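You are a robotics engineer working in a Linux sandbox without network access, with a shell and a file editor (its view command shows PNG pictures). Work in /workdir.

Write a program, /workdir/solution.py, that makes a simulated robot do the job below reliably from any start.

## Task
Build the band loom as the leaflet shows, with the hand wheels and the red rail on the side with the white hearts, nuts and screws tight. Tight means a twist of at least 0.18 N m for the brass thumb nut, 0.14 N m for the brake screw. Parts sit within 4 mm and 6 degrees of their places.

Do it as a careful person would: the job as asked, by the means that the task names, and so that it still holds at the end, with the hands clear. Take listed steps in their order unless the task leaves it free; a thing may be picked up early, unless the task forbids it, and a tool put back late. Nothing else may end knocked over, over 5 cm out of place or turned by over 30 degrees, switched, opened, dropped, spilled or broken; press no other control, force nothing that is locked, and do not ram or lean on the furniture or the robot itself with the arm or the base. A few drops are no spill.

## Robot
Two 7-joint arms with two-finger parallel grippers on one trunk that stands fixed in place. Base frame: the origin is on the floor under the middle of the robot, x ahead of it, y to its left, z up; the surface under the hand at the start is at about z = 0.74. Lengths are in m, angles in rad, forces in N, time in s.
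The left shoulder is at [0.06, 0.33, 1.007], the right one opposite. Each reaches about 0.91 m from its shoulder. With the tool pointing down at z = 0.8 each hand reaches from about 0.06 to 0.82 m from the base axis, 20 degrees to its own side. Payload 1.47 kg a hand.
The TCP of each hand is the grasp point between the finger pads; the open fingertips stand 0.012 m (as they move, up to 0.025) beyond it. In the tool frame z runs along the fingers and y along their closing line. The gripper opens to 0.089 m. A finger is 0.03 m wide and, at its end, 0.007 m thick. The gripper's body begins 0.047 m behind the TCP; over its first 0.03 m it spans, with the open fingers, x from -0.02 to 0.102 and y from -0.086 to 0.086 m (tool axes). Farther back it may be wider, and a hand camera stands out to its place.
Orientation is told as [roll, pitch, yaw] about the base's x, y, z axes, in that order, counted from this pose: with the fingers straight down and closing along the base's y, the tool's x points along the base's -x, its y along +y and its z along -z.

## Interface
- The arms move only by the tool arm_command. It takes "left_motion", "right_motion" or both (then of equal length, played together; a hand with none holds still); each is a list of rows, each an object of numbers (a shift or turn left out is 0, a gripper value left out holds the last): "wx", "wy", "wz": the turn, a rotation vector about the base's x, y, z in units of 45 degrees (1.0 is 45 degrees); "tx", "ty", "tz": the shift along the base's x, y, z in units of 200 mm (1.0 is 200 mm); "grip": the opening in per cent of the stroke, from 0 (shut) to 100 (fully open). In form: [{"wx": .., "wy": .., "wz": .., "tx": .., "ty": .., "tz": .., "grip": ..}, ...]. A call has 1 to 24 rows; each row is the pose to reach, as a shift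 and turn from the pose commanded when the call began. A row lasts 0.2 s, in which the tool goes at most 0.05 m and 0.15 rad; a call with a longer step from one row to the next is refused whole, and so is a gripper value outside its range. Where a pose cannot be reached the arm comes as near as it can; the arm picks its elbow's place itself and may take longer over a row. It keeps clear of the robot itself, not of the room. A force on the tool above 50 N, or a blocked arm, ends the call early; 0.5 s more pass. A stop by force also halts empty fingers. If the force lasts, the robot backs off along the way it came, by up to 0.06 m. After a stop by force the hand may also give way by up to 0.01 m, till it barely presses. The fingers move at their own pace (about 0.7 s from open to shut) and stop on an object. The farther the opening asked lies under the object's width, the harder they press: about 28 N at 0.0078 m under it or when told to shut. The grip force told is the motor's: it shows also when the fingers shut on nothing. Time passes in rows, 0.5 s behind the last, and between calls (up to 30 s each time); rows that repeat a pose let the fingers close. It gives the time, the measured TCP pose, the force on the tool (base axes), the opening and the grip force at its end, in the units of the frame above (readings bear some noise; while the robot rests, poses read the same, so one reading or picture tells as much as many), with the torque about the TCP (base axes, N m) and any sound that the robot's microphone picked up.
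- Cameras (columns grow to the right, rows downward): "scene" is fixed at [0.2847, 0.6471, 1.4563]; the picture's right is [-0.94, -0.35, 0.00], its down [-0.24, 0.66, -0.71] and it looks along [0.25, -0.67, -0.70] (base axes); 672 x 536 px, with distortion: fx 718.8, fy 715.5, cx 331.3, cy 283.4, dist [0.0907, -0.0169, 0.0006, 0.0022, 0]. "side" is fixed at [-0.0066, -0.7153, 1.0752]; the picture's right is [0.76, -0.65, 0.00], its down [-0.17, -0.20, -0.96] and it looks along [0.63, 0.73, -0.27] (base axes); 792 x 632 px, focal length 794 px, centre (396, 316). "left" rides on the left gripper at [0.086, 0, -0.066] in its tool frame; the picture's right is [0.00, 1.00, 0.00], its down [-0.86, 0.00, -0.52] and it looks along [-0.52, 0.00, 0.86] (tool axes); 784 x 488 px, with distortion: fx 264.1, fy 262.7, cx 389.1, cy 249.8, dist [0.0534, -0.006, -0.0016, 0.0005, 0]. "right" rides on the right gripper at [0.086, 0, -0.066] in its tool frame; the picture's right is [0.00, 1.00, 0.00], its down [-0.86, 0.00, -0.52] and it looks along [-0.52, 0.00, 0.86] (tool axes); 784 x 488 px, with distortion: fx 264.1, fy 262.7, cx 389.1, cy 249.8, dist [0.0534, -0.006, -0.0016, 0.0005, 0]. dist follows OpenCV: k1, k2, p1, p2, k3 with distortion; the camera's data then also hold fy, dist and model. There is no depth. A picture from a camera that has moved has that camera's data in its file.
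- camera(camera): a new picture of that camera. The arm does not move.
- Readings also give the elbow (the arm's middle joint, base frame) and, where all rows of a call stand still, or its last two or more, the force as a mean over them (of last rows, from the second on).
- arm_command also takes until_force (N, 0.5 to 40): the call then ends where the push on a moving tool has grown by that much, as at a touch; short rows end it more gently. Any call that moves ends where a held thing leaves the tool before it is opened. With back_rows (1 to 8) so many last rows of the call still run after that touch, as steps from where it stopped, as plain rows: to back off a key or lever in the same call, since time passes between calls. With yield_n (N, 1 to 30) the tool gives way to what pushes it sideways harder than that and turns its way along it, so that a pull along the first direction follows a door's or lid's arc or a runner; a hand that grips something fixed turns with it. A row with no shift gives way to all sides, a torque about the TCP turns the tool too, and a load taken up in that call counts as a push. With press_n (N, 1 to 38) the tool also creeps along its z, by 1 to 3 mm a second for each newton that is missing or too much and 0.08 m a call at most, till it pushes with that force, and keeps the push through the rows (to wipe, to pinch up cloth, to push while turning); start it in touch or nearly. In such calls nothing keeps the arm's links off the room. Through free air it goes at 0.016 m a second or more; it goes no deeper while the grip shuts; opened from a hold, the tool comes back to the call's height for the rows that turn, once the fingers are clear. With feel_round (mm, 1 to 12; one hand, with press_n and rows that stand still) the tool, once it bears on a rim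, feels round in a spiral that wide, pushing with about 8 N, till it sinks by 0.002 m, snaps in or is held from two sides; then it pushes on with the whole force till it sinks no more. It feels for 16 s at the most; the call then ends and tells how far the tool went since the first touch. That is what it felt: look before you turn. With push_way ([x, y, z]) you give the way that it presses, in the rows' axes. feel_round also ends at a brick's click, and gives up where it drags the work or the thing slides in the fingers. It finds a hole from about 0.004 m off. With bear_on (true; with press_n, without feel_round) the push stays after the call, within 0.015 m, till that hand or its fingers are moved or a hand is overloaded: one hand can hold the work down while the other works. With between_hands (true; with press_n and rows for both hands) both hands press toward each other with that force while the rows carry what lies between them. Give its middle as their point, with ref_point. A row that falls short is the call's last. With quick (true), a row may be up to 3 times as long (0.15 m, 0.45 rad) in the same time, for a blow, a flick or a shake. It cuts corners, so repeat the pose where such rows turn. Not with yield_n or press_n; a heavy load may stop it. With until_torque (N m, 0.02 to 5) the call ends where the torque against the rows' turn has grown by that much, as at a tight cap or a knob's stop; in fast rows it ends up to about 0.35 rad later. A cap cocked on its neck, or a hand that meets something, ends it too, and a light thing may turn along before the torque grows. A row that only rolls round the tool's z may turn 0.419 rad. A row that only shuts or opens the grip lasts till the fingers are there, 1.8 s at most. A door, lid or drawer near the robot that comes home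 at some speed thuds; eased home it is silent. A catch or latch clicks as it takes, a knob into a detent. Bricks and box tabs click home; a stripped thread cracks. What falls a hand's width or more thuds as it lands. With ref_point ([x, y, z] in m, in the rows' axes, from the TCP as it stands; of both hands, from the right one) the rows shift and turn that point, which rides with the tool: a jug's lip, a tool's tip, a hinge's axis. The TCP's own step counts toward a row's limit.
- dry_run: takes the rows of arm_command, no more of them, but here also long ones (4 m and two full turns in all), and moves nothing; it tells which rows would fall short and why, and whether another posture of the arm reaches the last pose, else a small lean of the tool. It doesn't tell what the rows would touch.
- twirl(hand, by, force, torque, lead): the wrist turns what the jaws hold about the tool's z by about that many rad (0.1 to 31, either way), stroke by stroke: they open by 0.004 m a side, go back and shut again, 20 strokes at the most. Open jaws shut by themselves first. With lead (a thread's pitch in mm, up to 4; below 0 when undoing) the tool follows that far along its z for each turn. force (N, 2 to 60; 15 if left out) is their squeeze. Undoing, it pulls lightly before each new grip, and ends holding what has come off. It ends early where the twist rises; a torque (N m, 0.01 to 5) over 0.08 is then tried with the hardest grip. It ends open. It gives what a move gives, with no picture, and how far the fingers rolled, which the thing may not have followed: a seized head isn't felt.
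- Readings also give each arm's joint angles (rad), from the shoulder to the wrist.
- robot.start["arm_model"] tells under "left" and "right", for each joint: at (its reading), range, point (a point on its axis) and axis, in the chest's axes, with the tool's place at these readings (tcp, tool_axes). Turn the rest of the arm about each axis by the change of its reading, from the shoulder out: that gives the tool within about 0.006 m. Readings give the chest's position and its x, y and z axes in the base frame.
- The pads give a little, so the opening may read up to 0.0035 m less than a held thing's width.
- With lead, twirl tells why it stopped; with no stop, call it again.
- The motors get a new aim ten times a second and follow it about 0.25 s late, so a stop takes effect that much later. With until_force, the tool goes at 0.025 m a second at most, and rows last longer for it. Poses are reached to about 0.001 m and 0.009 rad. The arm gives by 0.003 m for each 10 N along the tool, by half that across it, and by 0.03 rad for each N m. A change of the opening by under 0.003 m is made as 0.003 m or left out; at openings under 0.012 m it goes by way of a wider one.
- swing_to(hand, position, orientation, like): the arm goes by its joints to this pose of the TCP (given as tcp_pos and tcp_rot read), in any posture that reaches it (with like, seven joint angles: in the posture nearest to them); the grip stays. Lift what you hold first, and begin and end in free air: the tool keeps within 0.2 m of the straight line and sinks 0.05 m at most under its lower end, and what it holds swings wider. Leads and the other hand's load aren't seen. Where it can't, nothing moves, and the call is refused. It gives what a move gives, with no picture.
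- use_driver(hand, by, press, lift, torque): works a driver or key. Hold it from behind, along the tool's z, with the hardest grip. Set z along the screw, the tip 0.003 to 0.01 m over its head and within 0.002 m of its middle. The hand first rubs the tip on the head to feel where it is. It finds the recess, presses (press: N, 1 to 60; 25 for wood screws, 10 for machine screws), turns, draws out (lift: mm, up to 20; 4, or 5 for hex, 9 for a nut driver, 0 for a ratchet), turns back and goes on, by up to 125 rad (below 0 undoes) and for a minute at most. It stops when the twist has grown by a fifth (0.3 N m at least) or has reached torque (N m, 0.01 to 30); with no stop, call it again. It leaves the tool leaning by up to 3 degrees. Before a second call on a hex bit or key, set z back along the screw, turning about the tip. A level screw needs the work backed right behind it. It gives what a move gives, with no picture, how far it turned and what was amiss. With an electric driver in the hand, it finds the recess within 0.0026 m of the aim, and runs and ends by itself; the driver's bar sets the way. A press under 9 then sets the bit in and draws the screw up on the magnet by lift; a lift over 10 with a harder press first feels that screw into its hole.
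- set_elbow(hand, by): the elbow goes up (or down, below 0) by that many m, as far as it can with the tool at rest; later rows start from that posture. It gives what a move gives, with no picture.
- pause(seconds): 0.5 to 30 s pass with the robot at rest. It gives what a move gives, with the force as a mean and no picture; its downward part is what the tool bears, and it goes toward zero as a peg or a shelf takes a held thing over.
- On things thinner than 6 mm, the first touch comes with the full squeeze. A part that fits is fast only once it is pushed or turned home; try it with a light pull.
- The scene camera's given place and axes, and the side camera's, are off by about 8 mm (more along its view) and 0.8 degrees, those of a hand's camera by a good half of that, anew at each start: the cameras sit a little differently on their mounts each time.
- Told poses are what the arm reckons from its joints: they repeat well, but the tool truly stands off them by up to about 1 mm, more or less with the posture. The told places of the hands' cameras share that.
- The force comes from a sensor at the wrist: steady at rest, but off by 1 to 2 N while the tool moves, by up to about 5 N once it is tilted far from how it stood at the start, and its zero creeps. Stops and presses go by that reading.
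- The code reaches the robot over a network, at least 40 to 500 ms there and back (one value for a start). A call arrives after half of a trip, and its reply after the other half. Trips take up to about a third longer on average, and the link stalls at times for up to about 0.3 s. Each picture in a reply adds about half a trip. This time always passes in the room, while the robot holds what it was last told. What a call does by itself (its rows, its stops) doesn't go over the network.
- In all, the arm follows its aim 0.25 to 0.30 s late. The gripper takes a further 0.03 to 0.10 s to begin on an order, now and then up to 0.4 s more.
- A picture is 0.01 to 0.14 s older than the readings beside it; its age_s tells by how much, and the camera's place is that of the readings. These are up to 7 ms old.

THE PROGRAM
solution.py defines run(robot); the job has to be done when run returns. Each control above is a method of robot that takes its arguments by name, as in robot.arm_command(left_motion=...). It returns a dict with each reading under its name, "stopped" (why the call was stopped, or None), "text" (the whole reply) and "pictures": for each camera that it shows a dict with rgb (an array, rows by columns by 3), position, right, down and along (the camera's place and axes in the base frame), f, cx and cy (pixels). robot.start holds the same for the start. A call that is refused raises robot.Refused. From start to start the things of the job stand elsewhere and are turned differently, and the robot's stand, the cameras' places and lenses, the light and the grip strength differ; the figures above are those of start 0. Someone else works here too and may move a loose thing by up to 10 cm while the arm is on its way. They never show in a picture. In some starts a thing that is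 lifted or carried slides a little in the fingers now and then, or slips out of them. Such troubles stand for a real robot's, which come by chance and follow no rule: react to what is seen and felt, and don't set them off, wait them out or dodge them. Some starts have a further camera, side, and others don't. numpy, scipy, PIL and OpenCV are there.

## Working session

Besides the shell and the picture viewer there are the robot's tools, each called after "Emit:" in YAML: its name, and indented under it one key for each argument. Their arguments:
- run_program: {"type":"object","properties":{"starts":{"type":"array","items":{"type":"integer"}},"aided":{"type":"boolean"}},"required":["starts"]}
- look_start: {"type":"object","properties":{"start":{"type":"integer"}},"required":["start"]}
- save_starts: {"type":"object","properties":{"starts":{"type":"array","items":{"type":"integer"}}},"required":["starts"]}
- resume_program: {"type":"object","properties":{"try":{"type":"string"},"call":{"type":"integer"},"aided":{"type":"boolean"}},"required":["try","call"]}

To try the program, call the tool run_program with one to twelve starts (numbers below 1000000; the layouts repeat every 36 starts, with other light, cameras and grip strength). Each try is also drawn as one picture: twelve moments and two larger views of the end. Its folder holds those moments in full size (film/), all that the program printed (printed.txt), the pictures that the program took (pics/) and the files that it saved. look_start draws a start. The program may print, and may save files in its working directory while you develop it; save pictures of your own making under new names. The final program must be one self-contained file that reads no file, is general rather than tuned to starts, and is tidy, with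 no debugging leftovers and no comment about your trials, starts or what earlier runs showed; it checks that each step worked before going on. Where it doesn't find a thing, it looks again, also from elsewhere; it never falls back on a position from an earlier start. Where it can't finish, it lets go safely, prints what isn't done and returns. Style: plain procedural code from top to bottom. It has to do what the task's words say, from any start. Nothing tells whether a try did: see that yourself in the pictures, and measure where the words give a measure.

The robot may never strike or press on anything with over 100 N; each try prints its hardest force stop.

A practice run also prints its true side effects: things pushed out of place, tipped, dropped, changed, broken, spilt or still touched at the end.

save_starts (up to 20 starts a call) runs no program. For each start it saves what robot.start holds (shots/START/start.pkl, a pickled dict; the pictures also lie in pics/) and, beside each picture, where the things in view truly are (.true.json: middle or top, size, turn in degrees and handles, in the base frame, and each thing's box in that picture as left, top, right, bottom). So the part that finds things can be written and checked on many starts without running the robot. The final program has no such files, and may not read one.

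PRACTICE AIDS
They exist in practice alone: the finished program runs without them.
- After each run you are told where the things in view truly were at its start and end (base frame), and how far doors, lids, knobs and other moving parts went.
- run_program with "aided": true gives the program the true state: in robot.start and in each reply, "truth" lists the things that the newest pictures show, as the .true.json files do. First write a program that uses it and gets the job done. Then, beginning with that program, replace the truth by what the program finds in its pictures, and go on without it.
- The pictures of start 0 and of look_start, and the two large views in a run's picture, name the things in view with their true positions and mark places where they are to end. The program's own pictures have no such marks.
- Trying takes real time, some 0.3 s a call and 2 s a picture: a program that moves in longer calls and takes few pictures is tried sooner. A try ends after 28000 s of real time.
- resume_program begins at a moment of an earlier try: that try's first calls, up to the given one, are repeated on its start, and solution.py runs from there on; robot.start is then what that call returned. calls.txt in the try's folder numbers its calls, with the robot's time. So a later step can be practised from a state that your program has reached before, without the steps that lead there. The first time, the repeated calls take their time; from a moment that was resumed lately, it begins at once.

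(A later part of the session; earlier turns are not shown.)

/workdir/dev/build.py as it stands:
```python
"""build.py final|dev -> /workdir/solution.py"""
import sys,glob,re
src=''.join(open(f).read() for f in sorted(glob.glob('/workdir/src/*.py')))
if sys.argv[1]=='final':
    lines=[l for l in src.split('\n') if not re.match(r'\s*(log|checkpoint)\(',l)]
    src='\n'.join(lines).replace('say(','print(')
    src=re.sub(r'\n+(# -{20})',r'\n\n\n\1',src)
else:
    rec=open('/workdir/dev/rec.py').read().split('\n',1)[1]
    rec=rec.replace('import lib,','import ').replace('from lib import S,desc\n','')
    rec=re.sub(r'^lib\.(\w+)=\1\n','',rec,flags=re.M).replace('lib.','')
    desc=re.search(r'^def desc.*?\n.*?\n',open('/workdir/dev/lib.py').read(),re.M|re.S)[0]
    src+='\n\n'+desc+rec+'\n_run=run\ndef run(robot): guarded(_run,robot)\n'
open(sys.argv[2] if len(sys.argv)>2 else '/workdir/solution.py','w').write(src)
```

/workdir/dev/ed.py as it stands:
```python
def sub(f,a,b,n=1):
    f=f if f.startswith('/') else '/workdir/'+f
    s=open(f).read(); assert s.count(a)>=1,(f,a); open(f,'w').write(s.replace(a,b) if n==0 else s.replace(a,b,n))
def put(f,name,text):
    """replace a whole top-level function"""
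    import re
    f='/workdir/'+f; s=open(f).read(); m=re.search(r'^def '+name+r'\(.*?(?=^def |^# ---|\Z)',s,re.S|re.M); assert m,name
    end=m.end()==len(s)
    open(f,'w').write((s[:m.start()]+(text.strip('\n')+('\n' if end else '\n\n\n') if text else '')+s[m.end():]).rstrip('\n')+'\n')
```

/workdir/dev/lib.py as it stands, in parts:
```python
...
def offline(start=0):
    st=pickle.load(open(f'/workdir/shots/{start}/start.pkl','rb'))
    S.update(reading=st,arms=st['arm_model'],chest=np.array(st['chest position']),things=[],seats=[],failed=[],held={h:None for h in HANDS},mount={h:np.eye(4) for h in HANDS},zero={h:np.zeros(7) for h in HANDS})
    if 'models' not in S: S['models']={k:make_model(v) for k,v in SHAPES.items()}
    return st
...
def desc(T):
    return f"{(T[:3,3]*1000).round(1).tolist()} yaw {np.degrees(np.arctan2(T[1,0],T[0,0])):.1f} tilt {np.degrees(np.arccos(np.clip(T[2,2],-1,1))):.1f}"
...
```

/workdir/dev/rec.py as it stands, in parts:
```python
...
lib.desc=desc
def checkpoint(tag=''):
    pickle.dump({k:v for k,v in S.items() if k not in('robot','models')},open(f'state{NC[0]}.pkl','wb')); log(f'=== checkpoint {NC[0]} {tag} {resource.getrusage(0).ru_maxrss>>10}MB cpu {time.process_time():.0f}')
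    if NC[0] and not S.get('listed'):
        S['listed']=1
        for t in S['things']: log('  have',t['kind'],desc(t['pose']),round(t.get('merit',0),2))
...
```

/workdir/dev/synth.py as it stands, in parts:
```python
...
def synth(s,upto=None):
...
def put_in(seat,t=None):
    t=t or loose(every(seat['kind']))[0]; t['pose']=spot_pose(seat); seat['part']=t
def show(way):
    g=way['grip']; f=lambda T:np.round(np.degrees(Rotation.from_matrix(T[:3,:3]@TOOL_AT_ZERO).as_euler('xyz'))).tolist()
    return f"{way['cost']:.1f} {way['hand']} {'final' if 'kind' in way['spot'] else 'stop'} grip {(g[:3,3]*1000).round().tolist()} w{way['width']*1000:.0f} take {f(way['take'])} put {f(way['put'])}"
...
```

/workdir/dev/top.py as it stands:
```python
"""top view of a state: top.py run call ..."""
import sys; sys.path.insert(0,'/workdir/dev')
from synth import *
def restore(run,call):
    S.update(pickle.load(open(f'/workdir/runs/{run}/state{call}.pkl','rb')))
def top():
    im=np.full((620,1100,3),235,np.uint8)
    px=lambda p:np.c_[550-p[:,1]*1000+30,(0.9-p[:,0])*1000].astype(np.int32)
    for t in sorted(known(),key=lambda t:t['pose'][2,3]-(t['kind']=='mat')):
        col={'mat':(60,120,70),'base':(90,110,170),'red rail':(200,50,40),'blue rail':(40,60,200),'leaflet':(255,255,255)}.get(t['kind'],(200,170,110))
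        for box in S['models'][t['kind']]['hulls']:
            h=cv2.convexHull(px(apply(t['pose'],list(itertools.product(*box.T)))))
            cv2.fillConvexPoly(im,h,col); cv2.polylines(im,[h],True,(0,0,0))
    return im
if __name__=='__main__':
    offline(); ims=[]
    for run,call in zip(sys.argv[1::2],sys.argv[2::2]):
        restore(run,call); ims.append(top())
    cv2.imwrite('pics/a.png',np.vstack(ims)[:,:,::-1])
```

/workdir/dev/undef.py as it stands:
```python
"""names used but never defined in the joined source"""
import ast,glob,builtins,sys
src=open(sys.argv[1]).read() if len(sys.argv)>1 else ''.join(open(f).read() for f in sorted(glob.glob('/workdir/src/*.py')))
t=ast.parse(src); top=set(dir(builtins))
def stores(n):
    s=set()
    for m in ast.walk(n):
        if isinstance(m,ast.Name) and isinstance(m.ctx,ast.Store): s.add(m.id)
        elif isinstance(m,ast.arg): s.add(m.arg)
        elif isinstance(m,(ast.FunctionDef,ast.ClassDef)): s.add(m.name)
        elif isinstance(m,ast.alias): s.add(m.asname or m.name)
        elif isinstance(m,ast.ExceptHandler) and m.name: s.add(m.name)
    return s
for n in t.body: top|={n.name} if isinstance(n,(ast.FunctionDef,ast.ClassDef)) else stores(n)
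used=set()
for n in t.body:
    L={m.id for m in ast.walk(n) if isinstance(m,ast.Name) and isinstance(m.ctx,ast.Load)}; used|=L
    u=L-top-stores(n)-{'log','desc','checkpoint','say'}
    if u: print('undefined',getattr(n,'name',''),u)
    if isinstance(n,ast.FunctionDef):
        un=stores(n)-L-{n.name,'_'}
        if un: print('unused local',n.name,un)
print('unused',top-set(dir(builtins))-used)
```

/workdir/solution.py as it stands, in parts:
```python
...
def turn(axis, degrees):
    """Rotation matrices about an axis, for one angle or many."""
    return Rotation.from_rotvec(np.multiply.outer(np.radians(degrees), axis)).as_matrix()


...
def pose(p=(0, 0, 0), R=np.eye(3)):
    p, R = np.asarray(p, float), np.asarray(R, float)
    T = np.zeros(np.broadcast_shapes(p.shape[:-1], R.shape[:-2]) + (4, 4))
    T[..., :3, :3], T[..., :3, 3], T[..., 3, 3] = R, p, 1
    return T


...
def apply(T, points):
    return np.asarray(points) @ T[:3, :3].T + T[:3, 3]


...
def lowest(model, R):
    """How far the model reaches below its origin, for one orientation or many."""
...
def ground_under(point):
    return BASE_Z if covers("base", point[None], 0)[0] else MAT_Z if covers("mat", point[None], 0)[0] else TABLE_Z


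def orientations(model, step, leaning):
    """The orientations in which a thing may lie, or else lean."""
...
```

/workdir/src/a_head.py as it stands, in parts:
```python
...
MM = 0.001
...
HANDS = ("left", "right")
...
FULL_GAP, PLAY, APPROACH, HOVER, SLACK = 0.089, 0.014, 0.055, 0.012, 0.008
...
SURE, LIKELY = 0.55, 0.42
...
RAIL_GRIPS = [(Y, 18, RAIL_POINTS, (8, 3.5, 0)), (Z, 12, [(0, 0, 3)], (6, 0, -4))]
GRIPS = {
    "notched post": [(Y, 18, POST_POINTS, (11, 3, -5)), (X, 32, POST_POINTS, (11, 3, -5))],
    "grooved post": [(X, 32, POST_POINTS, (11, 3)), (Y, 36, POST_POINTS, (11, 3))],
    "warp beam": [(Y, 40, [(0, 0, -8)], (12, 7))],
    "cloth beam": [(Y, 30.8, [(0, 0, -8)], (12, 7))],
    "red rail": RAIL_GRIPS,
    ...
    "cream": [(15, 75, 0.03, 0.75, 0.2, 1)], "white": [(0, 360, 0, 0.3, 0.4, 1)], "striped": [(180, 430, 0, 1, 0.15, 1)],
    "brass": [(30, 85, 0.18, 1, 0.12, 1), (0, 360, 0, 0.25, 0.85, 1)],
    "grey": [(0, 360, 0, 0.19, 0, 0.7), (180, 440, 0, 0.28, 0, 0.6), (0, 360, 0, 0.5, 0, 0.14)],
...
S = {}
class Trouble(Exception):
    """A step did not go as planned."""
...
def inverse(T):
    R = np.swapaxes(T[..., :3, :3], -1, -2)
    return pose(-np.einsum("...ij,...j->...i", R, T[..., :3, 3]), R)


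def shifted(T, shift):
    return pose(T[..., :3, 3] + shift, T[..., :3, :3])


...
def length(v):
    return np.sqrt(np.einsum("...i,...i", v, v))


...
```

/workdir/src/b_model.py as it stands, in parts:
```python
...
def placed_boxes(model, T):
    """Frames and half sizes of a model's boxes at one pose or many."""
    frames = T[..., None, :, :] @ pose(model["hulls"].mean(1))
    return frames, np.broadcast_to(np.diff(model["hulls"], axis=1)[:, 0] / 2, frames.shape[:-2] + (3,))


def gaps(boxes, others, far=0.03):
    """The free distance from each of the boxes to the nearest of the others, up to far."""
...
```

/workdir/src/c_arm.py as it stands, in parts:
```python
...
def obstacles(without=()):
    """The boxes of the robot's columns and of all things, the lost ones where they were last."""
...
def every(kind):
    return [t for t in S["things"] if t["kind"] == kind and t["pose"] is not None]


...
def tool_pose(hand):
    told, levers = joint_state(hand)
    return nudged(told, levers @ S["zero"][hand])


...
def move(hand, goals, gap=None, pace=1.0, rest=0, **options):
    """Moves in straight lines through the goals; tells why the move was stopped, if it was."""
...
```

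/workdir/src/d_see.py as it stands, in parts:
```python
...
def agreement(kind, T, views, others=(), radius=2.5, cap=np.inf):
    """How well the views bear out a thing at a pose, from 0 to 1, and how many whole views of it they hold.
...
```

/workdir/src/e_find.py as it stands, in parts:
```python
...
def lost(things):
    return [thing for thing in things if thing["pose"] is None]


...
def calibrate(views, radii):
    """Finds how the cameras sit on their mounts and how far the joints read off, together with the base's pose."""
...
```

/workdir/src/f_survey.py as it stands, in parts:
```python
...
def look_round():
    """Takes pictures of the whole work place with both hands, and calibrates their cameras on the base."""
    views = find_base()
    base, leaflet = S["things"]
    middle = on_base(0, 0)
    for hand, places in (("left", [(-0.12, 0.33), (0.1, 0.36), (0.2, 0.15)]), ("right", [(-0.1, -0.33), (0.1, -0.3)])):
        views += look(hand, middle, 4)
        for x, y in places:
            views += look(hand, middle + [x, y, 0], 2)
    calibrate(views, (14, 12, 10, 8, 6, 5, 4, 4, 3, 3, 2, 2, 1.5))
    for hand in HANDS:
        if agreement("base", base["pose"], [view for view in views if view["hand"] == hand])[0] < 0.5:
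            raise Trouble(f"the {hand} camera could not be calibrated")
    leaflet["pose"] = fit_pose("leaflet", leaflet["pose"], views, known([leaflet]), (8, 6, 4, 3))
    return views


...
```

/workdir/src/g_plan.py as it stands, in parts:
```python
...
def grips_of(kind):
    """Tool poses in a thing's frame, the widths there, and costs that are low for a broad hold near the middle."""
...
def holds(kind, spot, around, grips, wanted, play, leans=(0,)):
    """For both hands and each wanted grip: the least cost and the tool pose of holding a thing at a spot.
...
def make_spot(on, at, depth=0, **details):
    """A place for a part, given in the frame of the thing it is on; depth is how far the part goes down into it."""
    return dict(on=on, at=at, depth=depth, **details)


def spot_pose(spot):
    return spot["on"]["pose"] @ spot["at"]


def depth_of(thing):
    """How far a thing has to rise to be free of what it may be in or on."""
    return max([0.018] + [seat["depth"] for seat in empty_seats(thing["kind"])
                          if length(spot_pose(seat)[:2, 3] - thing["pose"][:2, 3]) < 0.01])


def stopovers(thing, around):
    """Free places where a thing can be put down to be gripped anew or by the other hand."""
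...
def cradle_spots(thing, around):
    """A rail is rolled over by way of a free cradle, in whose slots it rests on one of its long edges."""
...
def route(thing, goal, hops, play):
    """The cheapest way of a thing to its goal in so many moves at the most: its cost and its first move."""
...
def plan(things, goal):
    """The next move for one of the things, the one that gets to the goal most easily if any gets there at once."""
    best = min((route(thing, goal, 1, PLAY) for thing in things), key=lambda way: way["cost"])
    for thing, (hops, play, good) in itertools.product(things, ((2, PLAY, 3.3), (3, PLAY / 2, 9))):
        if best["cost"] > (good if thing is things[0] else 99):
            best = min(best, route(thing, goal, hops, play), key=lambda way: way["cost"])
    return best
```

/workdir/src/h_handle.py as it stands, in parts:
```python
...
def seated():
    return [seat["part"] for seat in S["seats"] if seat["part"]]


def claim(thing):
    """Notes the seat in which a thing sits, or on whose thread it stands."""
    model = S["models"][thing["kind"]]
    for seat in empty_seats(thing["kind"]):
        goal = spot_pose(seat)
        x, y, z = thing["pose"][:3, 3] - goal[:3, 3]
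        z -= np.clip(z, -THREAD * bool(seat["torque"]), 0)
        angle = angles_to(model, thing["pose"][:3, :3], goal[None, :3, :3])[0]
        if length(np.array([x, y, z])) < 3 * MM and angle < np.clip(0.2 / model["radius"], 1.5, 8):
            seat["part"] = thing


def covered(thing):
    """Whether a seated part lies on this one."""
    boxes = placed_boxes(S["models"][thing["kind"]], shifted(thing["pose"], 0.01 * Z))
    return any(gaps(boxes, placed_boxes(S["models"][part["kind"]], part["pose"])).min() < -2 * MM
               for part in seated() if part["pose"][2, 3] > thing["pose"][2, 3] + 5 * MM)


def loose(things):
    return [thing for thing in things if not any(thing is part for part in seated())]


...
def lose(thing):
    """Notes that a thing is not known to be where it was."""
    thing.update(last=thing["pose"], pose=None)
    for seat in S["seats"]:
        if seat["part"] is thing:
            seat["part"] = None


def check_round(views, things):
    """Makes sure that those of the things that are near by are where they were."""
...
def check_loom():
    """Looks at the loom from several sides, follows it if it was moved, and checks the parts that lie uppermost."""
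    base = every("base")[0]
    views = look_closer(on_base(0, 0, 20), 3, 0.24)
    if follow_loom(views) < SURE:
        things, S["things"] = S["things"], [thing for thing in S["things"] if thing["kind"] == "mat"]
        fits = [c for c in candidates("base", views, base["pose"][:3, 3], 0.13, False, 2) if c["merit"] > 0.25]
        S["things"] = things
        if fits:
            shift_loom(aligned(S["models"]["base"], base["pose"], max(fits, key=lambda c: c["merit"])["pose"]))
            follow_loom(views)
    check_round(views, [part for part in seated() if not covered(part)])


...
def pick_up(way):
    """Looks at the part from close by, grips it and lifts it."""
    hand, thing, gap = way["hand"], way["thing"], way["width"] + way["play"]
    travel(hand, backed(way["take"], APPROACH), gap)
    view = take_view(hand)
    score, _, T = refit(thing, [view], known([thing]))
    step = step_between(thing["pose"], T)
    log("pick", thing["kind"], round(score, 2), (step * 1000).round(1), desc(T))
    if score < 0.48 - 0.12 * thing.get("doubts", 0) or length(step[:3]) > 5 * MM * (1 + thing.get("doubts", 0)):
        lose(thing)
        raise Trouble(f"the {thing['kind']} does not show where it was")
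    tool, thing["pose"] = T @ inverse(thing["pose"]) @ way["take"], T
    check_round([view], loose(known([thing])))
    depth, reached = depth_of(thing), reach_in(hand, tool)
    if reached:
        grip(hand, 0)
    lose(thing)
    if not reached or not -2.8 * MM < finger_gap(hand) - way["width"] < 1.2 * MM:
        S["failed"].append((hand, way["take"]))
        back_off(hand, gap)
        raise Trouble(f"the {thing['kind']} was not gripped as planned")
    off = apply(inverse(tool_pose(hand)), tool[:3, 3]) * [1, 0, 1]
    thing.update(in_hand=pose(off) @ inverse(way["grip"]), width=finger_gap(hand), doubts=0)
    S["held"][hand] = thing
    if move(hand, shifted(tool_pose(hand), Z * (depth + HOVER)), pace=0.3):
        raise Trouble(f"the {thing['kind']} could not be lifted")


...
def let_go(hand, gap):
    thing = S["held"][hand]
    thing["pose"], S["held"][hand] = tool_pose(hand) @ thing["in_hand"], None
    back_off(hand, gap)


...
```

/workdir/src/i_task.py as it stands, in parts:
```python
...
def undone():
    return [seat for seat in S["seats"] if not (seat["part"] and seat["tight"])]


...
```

View /workdir/pics/a.png

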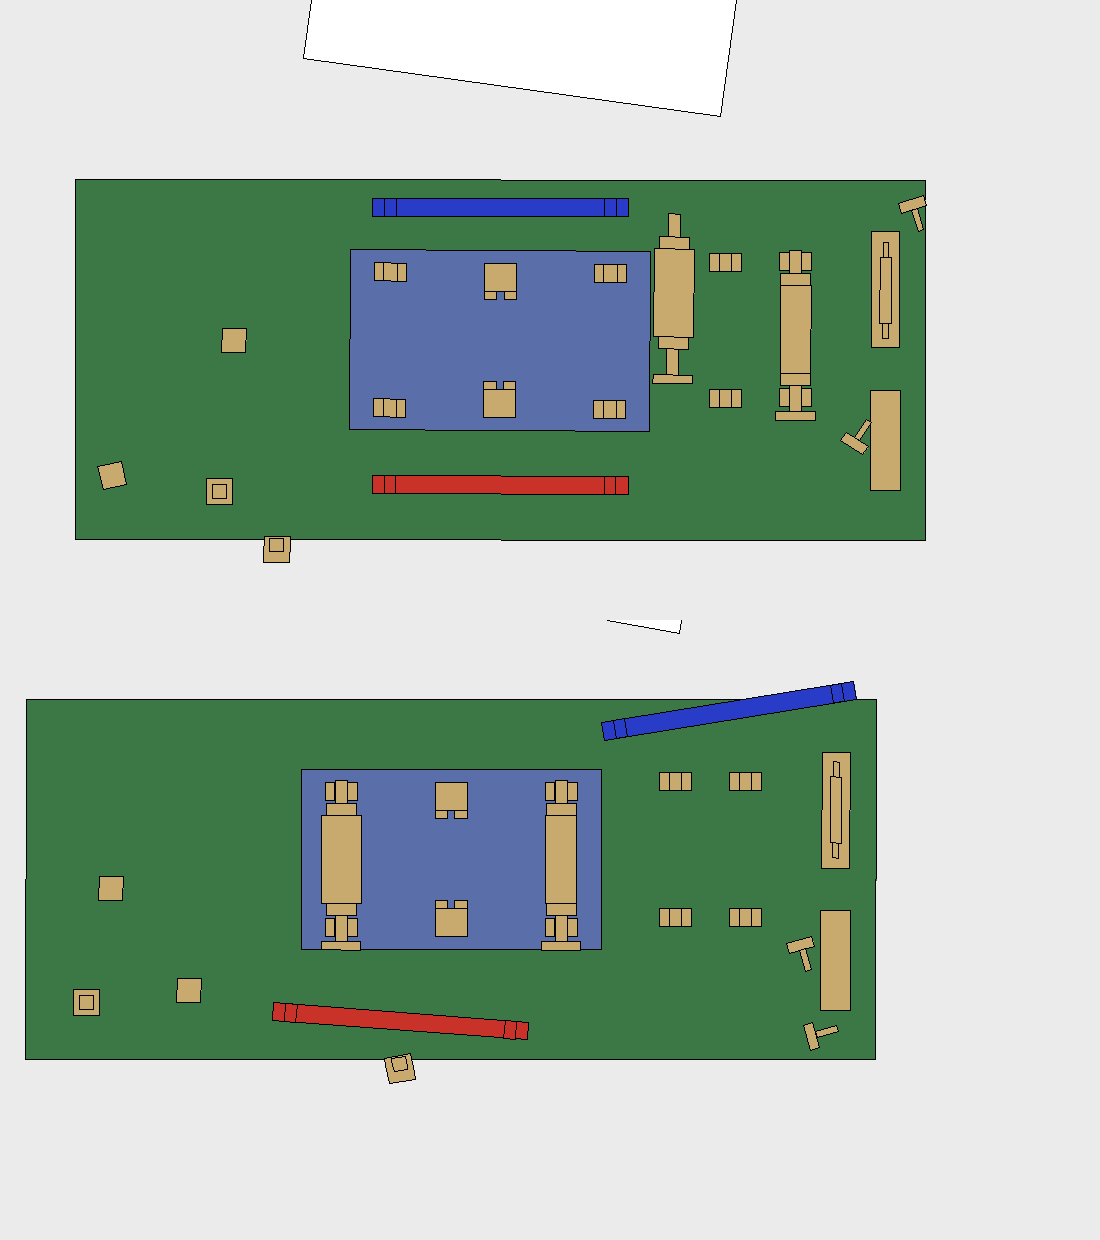

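```bash
cd /workdir; cat > dev/p1.py <<'E'
import sys; sys.path.insert(0,'/workdir/dev')
from top import *
offline(); restore(sys.argv[1],sys.argv[2])
seat=undone()[0]; thing=loose(every(seat['kind']))[0]; kind=thing['kind']; play=PLAY/2
around,grips=obstacles([thing]),grips_of(kind); wanted=np.ones(len(grips['tools']),bool)
print(len(wanted),'grips')
spots=[seat,make_spot(thing,np.eye(4),depth_of(thing))]+cradle_spots(thing,around)+stopovers(thing,around)
options=[holds(kind,s,around,grips,wanted,play) for s in spots]
for i,(s,o) in enumerate(zip(spots,options)):
    T=spot_pose(s); print(i,(T[:3,3]*1000).round(),'up',T[2,:3].round(2),'yaw',np.degrees(np.arctan2(T[1,0],T[0,0])).round(),[[int(np.isfinite(o[0][k][grips['widths']==w]).sum()) for w in np.unique(grips['widths'])] for k in (0,1)])
E
python3 dev/p1.py 020_start149 215
```

```text
700 grips
0 [592. 129. 827.] up [0. 0. 1.] yaw 90.0 [[0, 138], [0, 138]]
1 [499. 179. 758.] up [ 0.  0. -1.] yaw -94.0 [[0, 56], [0, 56]]
2 [ 670. -100.  786.] up [ 0.   -0.71  0.71] yaw -0.0 [[0, 12], [30, 36]]
3 [670. -96. 790.] up [ 0.   -0.71 -0.71] yaw -0.0 [[0, 24], [0, 54]]
4 [670. -91. 786.] up [0.   0.71 0.71] yaw -0.0 [[0, 24], [0, 54]]
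5 [670. -96. 790.] up [ 0.    0.71 -0.71] yaw -0.0 [[0, 12], [30, 36]]
6 [ 670. -170.  786.] up [-0.   -0.71  0.71] yaw -0.0 [[0, 34], [0, 76]]
7 [ 670. -166.  790.] up [-0.   -0.71 -0.71] yaw -0.0 [[12, 0], [12, 28]]
8 [ 670. -161.  786.] up [-0.    0.71  0.71] yaw -0.0 [[12, 0], [12, 28]]
9 [ 670. -166.  790.] up [-0.    0.71 -0.71] yaw -0.0 [[0, 34], [0, 76]]
10 [490.  54. 757.] up [-0. -0.  1.] yaw 90.0 [[0, 160], [0, 162]]
11 [490.  54. 757.] up [ 0. -0. -1.] yaw -90.0 [[0, 56], [0, 56]]
12 [490.  54. 757.] up [-0.  1.  0.] yaw 90.0 [[48, 0], [46, 0]]
13 [490.  54. 757.] up [ 0.  1. -0.] yaw -90.0 [[48, 0], [46, 0]]
14 [490. -66. 757.] up [-0. -0.  1.] yaw 90.0 [[0, 162], [0, 162]]
15 [490. -66. 757.] up [ 0. -0. -1.] yaw -90.0 [[0, 56], [0, 56]]
16 [490. -66. 757.] up [-0.  1.  0.] yaw 90.0 [[46, 0], [48, 0]]
17 [490. -66. 757.] up [ 0.  1. -0.] yaw -90.0 [[46, 0], [48, 0]]
18 [491. 264. 757.] up [-0. -0.  1.] yaw 90.0 [[0, 162], [0, 124]]
19 [491. 264. 757.] up [ 0. -0. -1.] yaw -90.0 [[0, 56], [0, 40]]
20 [491. 264. 757.] up [-0.  1.  0.] yaw 90.0 [[48, 0], [18, 0]]
21 [491. 264. 757.] up [ 0.  1. -0.] yaw -90.0 [[48, 0], [18, 0]]
```

```bash
cd /workdir; cat >> dev/p1.py <<'E'
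costs = np.array([option[0] + grips["costs"] / 2 for option in options])
moves = np.array([(costs + leaving).min((1, 2)) for leaving in costs]) + 1.2
print(moves[:13,:13].round(1))
for i in (1,5,2):
    ok=np.isfinite(costs[i][1]); T=grips['tools'][ok]
    print(i,sorted(set((round(w*1000),round(t[0,3]*1000+t[0,2]*20),round(np.degrees(np.arctan2(t[0,2],t[2,2]))),int(np.sign(t[0,0]))) for t,w in zip(T,grips['widths'][ok]))))
print(show(route(thing,seat,3,play)))
E
python3 dev/p1.py 020_start149 215 | tail -18
```

```text
21 [491. 264. 757.] up [ 0.  1. -0.] yaw -90.0 [[48, 0], [18, 0]]
[[1.8 inf inf inf 4.5 inf 3.8 inf inf inf 1.8 inf inf]
 [inf 1.8 inf 4.  inf 5.5 inf 4.7 inf 3.8 inf 1.8 inf]
 [inf inf 5.5 inf 7.4 5.7 7.  5.4 5.6 inf 5.3 inf 3.6]
 [inf 4.  inf 5.6 inf 7.4 inf 6.6 inf 5.5 inf 3.6 inf]
 [4.5 inf 7.4 inf 5.6 inf 5.5 inf 6.7 inf 3.5 inf inf]
 [inf 5.5 5.7 7.4 inf 5.5 inf 5.6 5.4 7.  inf 5.5 3.5]
 [3.8 inf 7.  inf 5.5 inf 5.2 inf 6.6 inf 3.4 inf inf]
 [inf 4.7 5.4 6.6 inf 5.6 inf 5.2 inf 6.5 inf 4.7 3.4]
 [inf inf 5.6 inf 6.7 5.4 6.6 inf 5.2 inf 4.8 inf 3.4]
 [inf 3.8 inf 5.5 inf 7.  inf 6.5 inf 5.2 inf 3.4 inf]
 [1.8 inf 5.3 inf 3.5 inf 3.4 inf 4.8 inf 1.5 inf inf]
 [inf 1.8 inf 3.6 inf 5.5 inf 4.7 inf 3.4 inf 1.5 inf]
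 [inf inf 3.6 inf inf 3.5 inf 3.4 3.4 inf inf inf 1.5]]
1 [(18, -116, 15, -1), (18, -116, 15, 1), (18, -115, 0, -1), (18, -115, 0, 1), (18, -114, -15, -1), (18, -114, -15, 1), (18, -71, 15, -1), (18, -71, 15, 1), (18, -70, 0, -1), (18, -70, 0, 1), (18, -69, -15, -1), (18, -69, -15, 1), (18, -46, 15, -1), (18, -46, 15, 1), (18, -45, 0, -1), (18, -45, 0, 1), (18, -44, -15, -1), (18, -44, -15, 1), (18, -1, 15, -1), (18, -1, 15, 1), (18, 0, 0, -1), (18, 0, 0, 1), (18, 1, -15, -1), (18, 1, -15, 1), (18, 44, 15, -1), (18, 44, 15, 1), (18, 45, 0, -1), (18, 45, 0, 1), (18, 46, -15, -1), (18, 46, -15, 1), (18, 69, 15, -1), (18, 69, 15, 1), (18, 70, 0, -1), (18, 70, 0, 1), (18, 71, -15, -1), (18, 71, -15, 1), (18, 114, 15, -1), (18, 114, 15, 1), (18, 115, 0, -1), (18, 115, 0, 1), (18, 116, -15, -1), (18, 116, -15, 1)]
5 [(12, -2, 90, -1), (12, -2, 90, 1), (12, -1, 90, -1), (12, -1, 90, 1), (12, 0, -90, -1), (12, 0, -90, 1), (12, 0, 0, -1), (12, 0, 0, 1), (12, 0, 90, -1), (12, 0, 90, 1), (12, 0, 151, -1), (12, 0, 151, 1), (12, 1, -90, -1), (12, 1, -90, 1), (12, 2, -90, -1), (12, 2, -90, 1), (18, -119, 45, -1), (18, -119, 45, 1), (18, -118, 30, -1), (18, -118, 30, 1), (18, -116, 15, -1), (18, -116, 15, 1), (18, -116, 30, -1), (18, -116, 30, 1), (18, -116, 45, -1), (18, -116, 45, 1), (18, -115, 15, -1), (18, -115, 15, 1), (18, -114, 15, -1), (18, -114, 15, 1), (18, -114, 30, -1), (18, -114, 30, 1), (18, -113, 45, -1), (18, -113, 45, 1), (18, 113, -45, -1), (18, 113, -45, 1), (18, 114, -30, -1), (18, 114, -30, 1), (18, 114, -15, -1), (18, 114, -15, 1), (18, 115, -15, -1), (18, 115, -15, 1), (18, 116, -45, -1), (18, 116, -45, 1), (18, 116, -30, -1), (18, 116, -30, 1), (18, 116, -15, -1), (18, 116, -15, 1), (18, 117, -30, -1), (18, 117, -30, 1), (18, 119, -45, -1), (18, 119, -45, 1)]
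2 [(12, -2, 90, -1), (12, -2, 90, 1), (12, -1, 90, -1), (12, -1, 90, 1), (12, 0, -90, -1), (12, 0, -90, 1), (12, 0, 0, -1), (12, 0, 0, 1), (12, 0, 90, -1), (12, 0, 90, 1), (12, 0, 151, -1), (12, 0, 151, 1), (12, 1, -90, -1), (12, 1, -90, 1), (12, 2, -90, -1), (12, 2, -90, 1), (18, -119, 135, -1), (18, -119, 135, 1), (18, -118, 150, -1), (18, -118, 150, 1), (18, -116, 135, -1), (18, -116, 135, 1), (18, -116, 150, -1), (18, -116, 150, 1), (18, -116, 165, -1), (18, -116, 165, 1), (18, -115, 165, -1), (18, -115, 165, 1), (18, -114, 150, -1), (18, -114, 150, 1), (18, -114, 165, -1), (18, -114, 165, 1), (18, -113, 135, -1), (18, -113, 135, 1), (18, 113, -135, -1), (18, 113, -135, 1), (18, 114, -165, -1), (18, 114, -165, 1), (18, 114, -150, -1), (18, 114, -150, 1), (18, 115, -165, -1), (18, 115, -165, 1), (18, 116, -165, -1), (18, 116, -165, 1), (18, 116, -150, -1), (18, 116, -150, 1), (18, 116, -135, -1), (18, 116, -135, 1), (18, 118, -150, -1), (18, 118, -150, 1), (18, 119, -135, -1), (18, 119, -135, 1)]
inf left final grip [0.0, 0.0, -14.0] w18 take [0.0, 0.0, 86.0] put [-180.0, 0.0, -90.0]
```

```bash
cd /workdir; cat > dev/e1.py <<'E'
import sys; sys.path.insert(0,'/workdir/dev')
from ed import *
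sub('src/f_survey.py','''    calibrate(views, (14, 12, 10, 8, 6, 5, 4, 4, 3, 3, 2, 2, 1.5))
    for hand in HANDS:
        if agreement("base", base["pose"], [view for view in views if view["hand"] == hand])[0] < 0.5:
            raise Trouble(f"the {hand} camera could not be calibrated")
''','''    for widest in (20, 28, 14):
        calibrate(views, np.geomspace(widest, 1.5, 40))
        worst = min(agreement("base", base["pose"], [view for view in views if view["hand"] == hand])[0] for hand in HANDS)
        if worst > 0.72:
            break
    if worst < SURE:
        raise Trouble("the cameras could not be calibrated")
''')
put('src/h_handle.py','covered','''def covered(thing):
    """Whether a part lies on this one, or did when it was last seen."""
    boxes = placed_boxes(S["models"][thing["kind"]], shifted(thing["pose"], 0.01 * Z))
    parts = [(part["kind"], part["pose"]) for part in seated()] + [(part["kind"], part["last"]) for part in lost(S["things"])]
    return any(gaps(boxes, placed_boxes(S["models"][kind], T)).min() < -2 * MM
               for kind, T in parts if T[2, 3] > thing["pose"][2, 3] + 5 * MM)
''')
sub('src/h_handle.py','''    check_round(views, [part for part in seated() if not covered(part)])
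''','''    parts = [seat["part"] for seat in S["seats"] if seat["part"] and not (seat["torque"] and seat["tight"])]
    check_round(views, [part for part in parts if not covered(part)])
''')
sub('src/h_handle.py','''checks the parts that lie uppermost."""''','''checks the parts that could have left it."""''')
sub('src/h_handle.py','''        if length(np.array([x, y, z])) < 3 * MM and angle < np.clip(0.2 / model["radius"], 1.5, 8):
''','''        leeway = 3 if seat["turned"] > 6 else 1
        if length(np.array([x, y, z])) < 3 * MM * leeway and angle < np.clip(0.2 / model["radius"], 1.5, 8) * leeway:
''')
sub('src/h_handle.py','''    if move(hand, shifted(tool_pose(hand), Z * (depth + HOVER)), pace=0.3):
        raise''','''    if move(hand, shifted(tool_pose(hand), Z * (depth + HOVER)), pace=0.3, until_force=7):
        let_go(hand, gap)
        lose(thing)
        raise''')
sub('src/a_head.py','(0, 360, 0, 0.25, 0.85, 1)','(0, 360, 0, 0.25, 0.72, 1)')
sub('src/a_head.py','''GRIPS = {
''','''BEAM_POINTS = [(0, 0, -8), (0, 0, -36), (0, 0, 36)]
BEAM_END_GRIPS = [(Y, 12, [(0, 0, 74)], (6, 3)), (Z, 8.5, [(0, 0, -86.25)], (-8,))]
GRIPS = {
''')
sub('src/a_head.py','''[(Y, 40, [(0, 0, -8)], (12, 7))],''','''[(Y, 40, BEAM_POINTS, (12, 7, 4))] + BEAM_END_GRIPS,''')
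sub('src/a_head.py','''[(Y, 30.8, [(0, 0, -8)], (12, 7))],''','''[(Y, 30.8, BEAM_POINTS, (12, 7, 4))] + BEAM_END_GRIPS,''')
sub('src/g_plan.py','(3, PLAY / 2, 9)','(6, PLAY / 2, 9)')
E
python3 dev/e1.py; cat > dev/p2.py <<'E'
import sys; sys.path.insert(0,'/workdir/dev')
from top import *
offline()
for run,call in zip(sys.argv[1::2],sys.argv[2::2]):
    restore(run,call); seat=undone()[0]; thing=loose(every(seat['kind']))[0]
    g=grips_of(thing['kind']); print(thing['kind'],{round(w*1000,1):(int((g['widths']==w).sum()),g['costs'][g['widths']==w].min().round(2)) for w in np.unique(g['widths'])})
    for _ in range(7):
        t=time.time(); way=plan([thing],seat); print('  ',show(way),desc(spot_pose(way['spot'])),f'{time.time()-t:.0f}s')
        if way['spot'] is seat or way['cost']>99: break
        thing['pose']=way['put']@inverse(way['grip'])
E
python3 dev/p2.py 020_start159 262 020_start149 215 020_start159 241
```

```text
Traceback (most recent call last):
  File "/workdir/dev/p2.py", line 6, in <module>
    g=grips_of(thing['kind']); print(thing['kind'],{round(w*1000,1):(int((g['widths']==w).sum()),g['costs'][g['widths']==w].min().round(2)) for w in np.unique(g['widths'])})
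  File "/workdir/src/g_plan.py", line 24, in grips_of
    broadest = min(max(row[1] for row in rows), 250)
                   ~~~^^^^^^^^^^^^^^^^^^^^^^^^
ValueError: max() iterable argument is empty
```

```bash
cd /workdir; sed -i 's/\[(0, 0, -86.25)\], (-8,))/[(0, 0, -86.25)], (-9,))/' src/a_head.py; python3 dev/p2.py 020_start159 262 020_start149 215 020_start159 241
```

```text
warp beam {np.float64(8.5): (10, np.float64(0.97)), np.float64(12.0): (40, np.float64(0.82)), np.float64(40.0): (258, np.float64(0.29))}
   3.3 right final grip [-20.0, 0.0, -36.0] w40 take [-15.0, 0.0, 179.0] put [0.0, 0.0, 180.0] [560.0, 189.9, 810.0] yaw -0.4 tilt 90.0 1s
red rail {np.float64(12.0): (68, np.float64(0.26)), np.float64(18.0): (632, np.float64(0.26))}
   17.0 right stop grip [-115.0, 0.0, -22.0] w18 take [-0.0, -0.0, -94.0] put [-45.0, -0.0, 180.0] [670.1, -165.6, 790.1] yaw -0.1 tilt 135.0 3s
   12.4 right stop grip [-6.0, -24.0, 3.0] w12 take [46.0, 11.0, -169.0] put [-46.0, 11.0, 169.0] [670.1, -99.7, 785.9] yaw -0.0 tilt 45.0 4s
   4.9 left final grip [-0.0, 0.0, 28.0] w18 take [27.0, 0.0, 180.0] put [0.0, 0.0, 90.0] [592.5, 128.9, 827.0] yaw 90.0 tilt 0.0 2s
warp beam {np.float64(8.5): (10, np.float64(0.97)), np.float64(12.0): (40, np.float64(0.82)), np.float64(40.0): (258, np.float64(0.29))}
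   1.5 left final grip [-17.0, 0.0, -8.0] w40 take [0.0, 0.0, -180.0] put [0.0, 0.0, 180.0] [560.2, 190.0, 810.0] yaw -0.4 tilt 90.0 1s
```

```bash
cd /workdir; cat > dev/drop.py <<'E'
"""random resting poses after a drop: which have no plan"""
import sys; sys.path.insert(0,'/workdir/dev')
from top import *
rng=np.random.default_rng(int(sys.argv[1])); N=int(sys.argv[2]); kinds=sys.argv[3].split(',')
for kind in kinds:
    bad=0
    for n in range(N):
        s=int(rng.choice([0,2,3,5,6,8,9,12,16,19,21,30])); synth(s,kind)
        same=[q for q in S['seats'] if q['kind']==kind]
        for seat in same[:rng.integers(len(same))]: put_in(seat)
        seat=undone()[0] if kind not in('screw','heddle') else [q for q in same if not q['part']][0]
        seat=[q for q in same if not q['part']][0]
        for q in S['seats']: q['tight']=True
        thing=loose(every(kind))[0]; model=S['models'][kind]; around=obstacles([thing]); a,b=thing['pose'][:3,3].copy(),spot_pose(seat)[:3,3]
        Rs=orientations(model,0.004,False)
        def rest(p,R):
            T=pose(p,R); body=apply(T,model['edges'][:,:3]); g=ground_under(p); T[2,3]=g+lowest(model,R)+1e-4
            return T
        def free(T):
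            return gaps(placed_boxes(model,T),around).min()>-1e-5
        for _ in range(500):
            R=Rs[rng.integers(len(Rs))]; p=a+(b-a)*rng.uniform(0.05,0.7)+rng.normal(0,0.035,3)
            T=rest(p,R)
            if free(T): break
        else: continue
        d=turn(Z,rng.uniform(0,360))@X
        for _ in range(rng.integers(0,30)):
            U=rest(T[:3,3]+0.002*d,R)
            if not free(U): break
            T=U
        thing['pose']=T; way=plan([thing],seat)
        if way['cost']>99:
            bad+=1; loc=inverse(every('base')[0]['pose'])@T
            print('  NO',kind,s,(loc[:3,3]*1000).round(),'up',T[2,:3].round(1),'yaw',np.degrees(np.arctan2(T[1,0],T[0,0])).round(),flush=True)
            pickle.dump({k:v for k,v in S.items() if k not in('robot','models')},open(f'/workdir/runs/drops/state{kind.replace(" ","_")}{sys.argv[1]}_{n}.pkl','wb'))
    print(kind,bad,'of',N,flush=True)
E
mkdir -p runs/drops; python3 - <<'E'
import sys; sys.path.insert(0,'/workdir/dev')
from ed import *
sub('dev/rec.py',"def checkpoint(tag=''):\n","def checkpoint(tag=''):\n    if S['reading']['time']>3300: raise RuntimeError('dev time cap')\n")
E
python3 dev/build.py dev; python3 dev/undef.py solution.py; nohup nice -n 19 python3 dev/drop.py 1 40 "notched post,grooved post,warp beam,cloth beam,red rail,blue rail,washer,nut,screw,heddle" > pics/drop1.txt 2>&1 &
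sleep 100; cat pics/drop1.txt
```

```text
undefined show_truth {'NAMES'}
unused {'show_truth', 'restore'}
  NO notched post 16 [169.  81. -23.] up [0. 1. 0.] yaw -173.0
```

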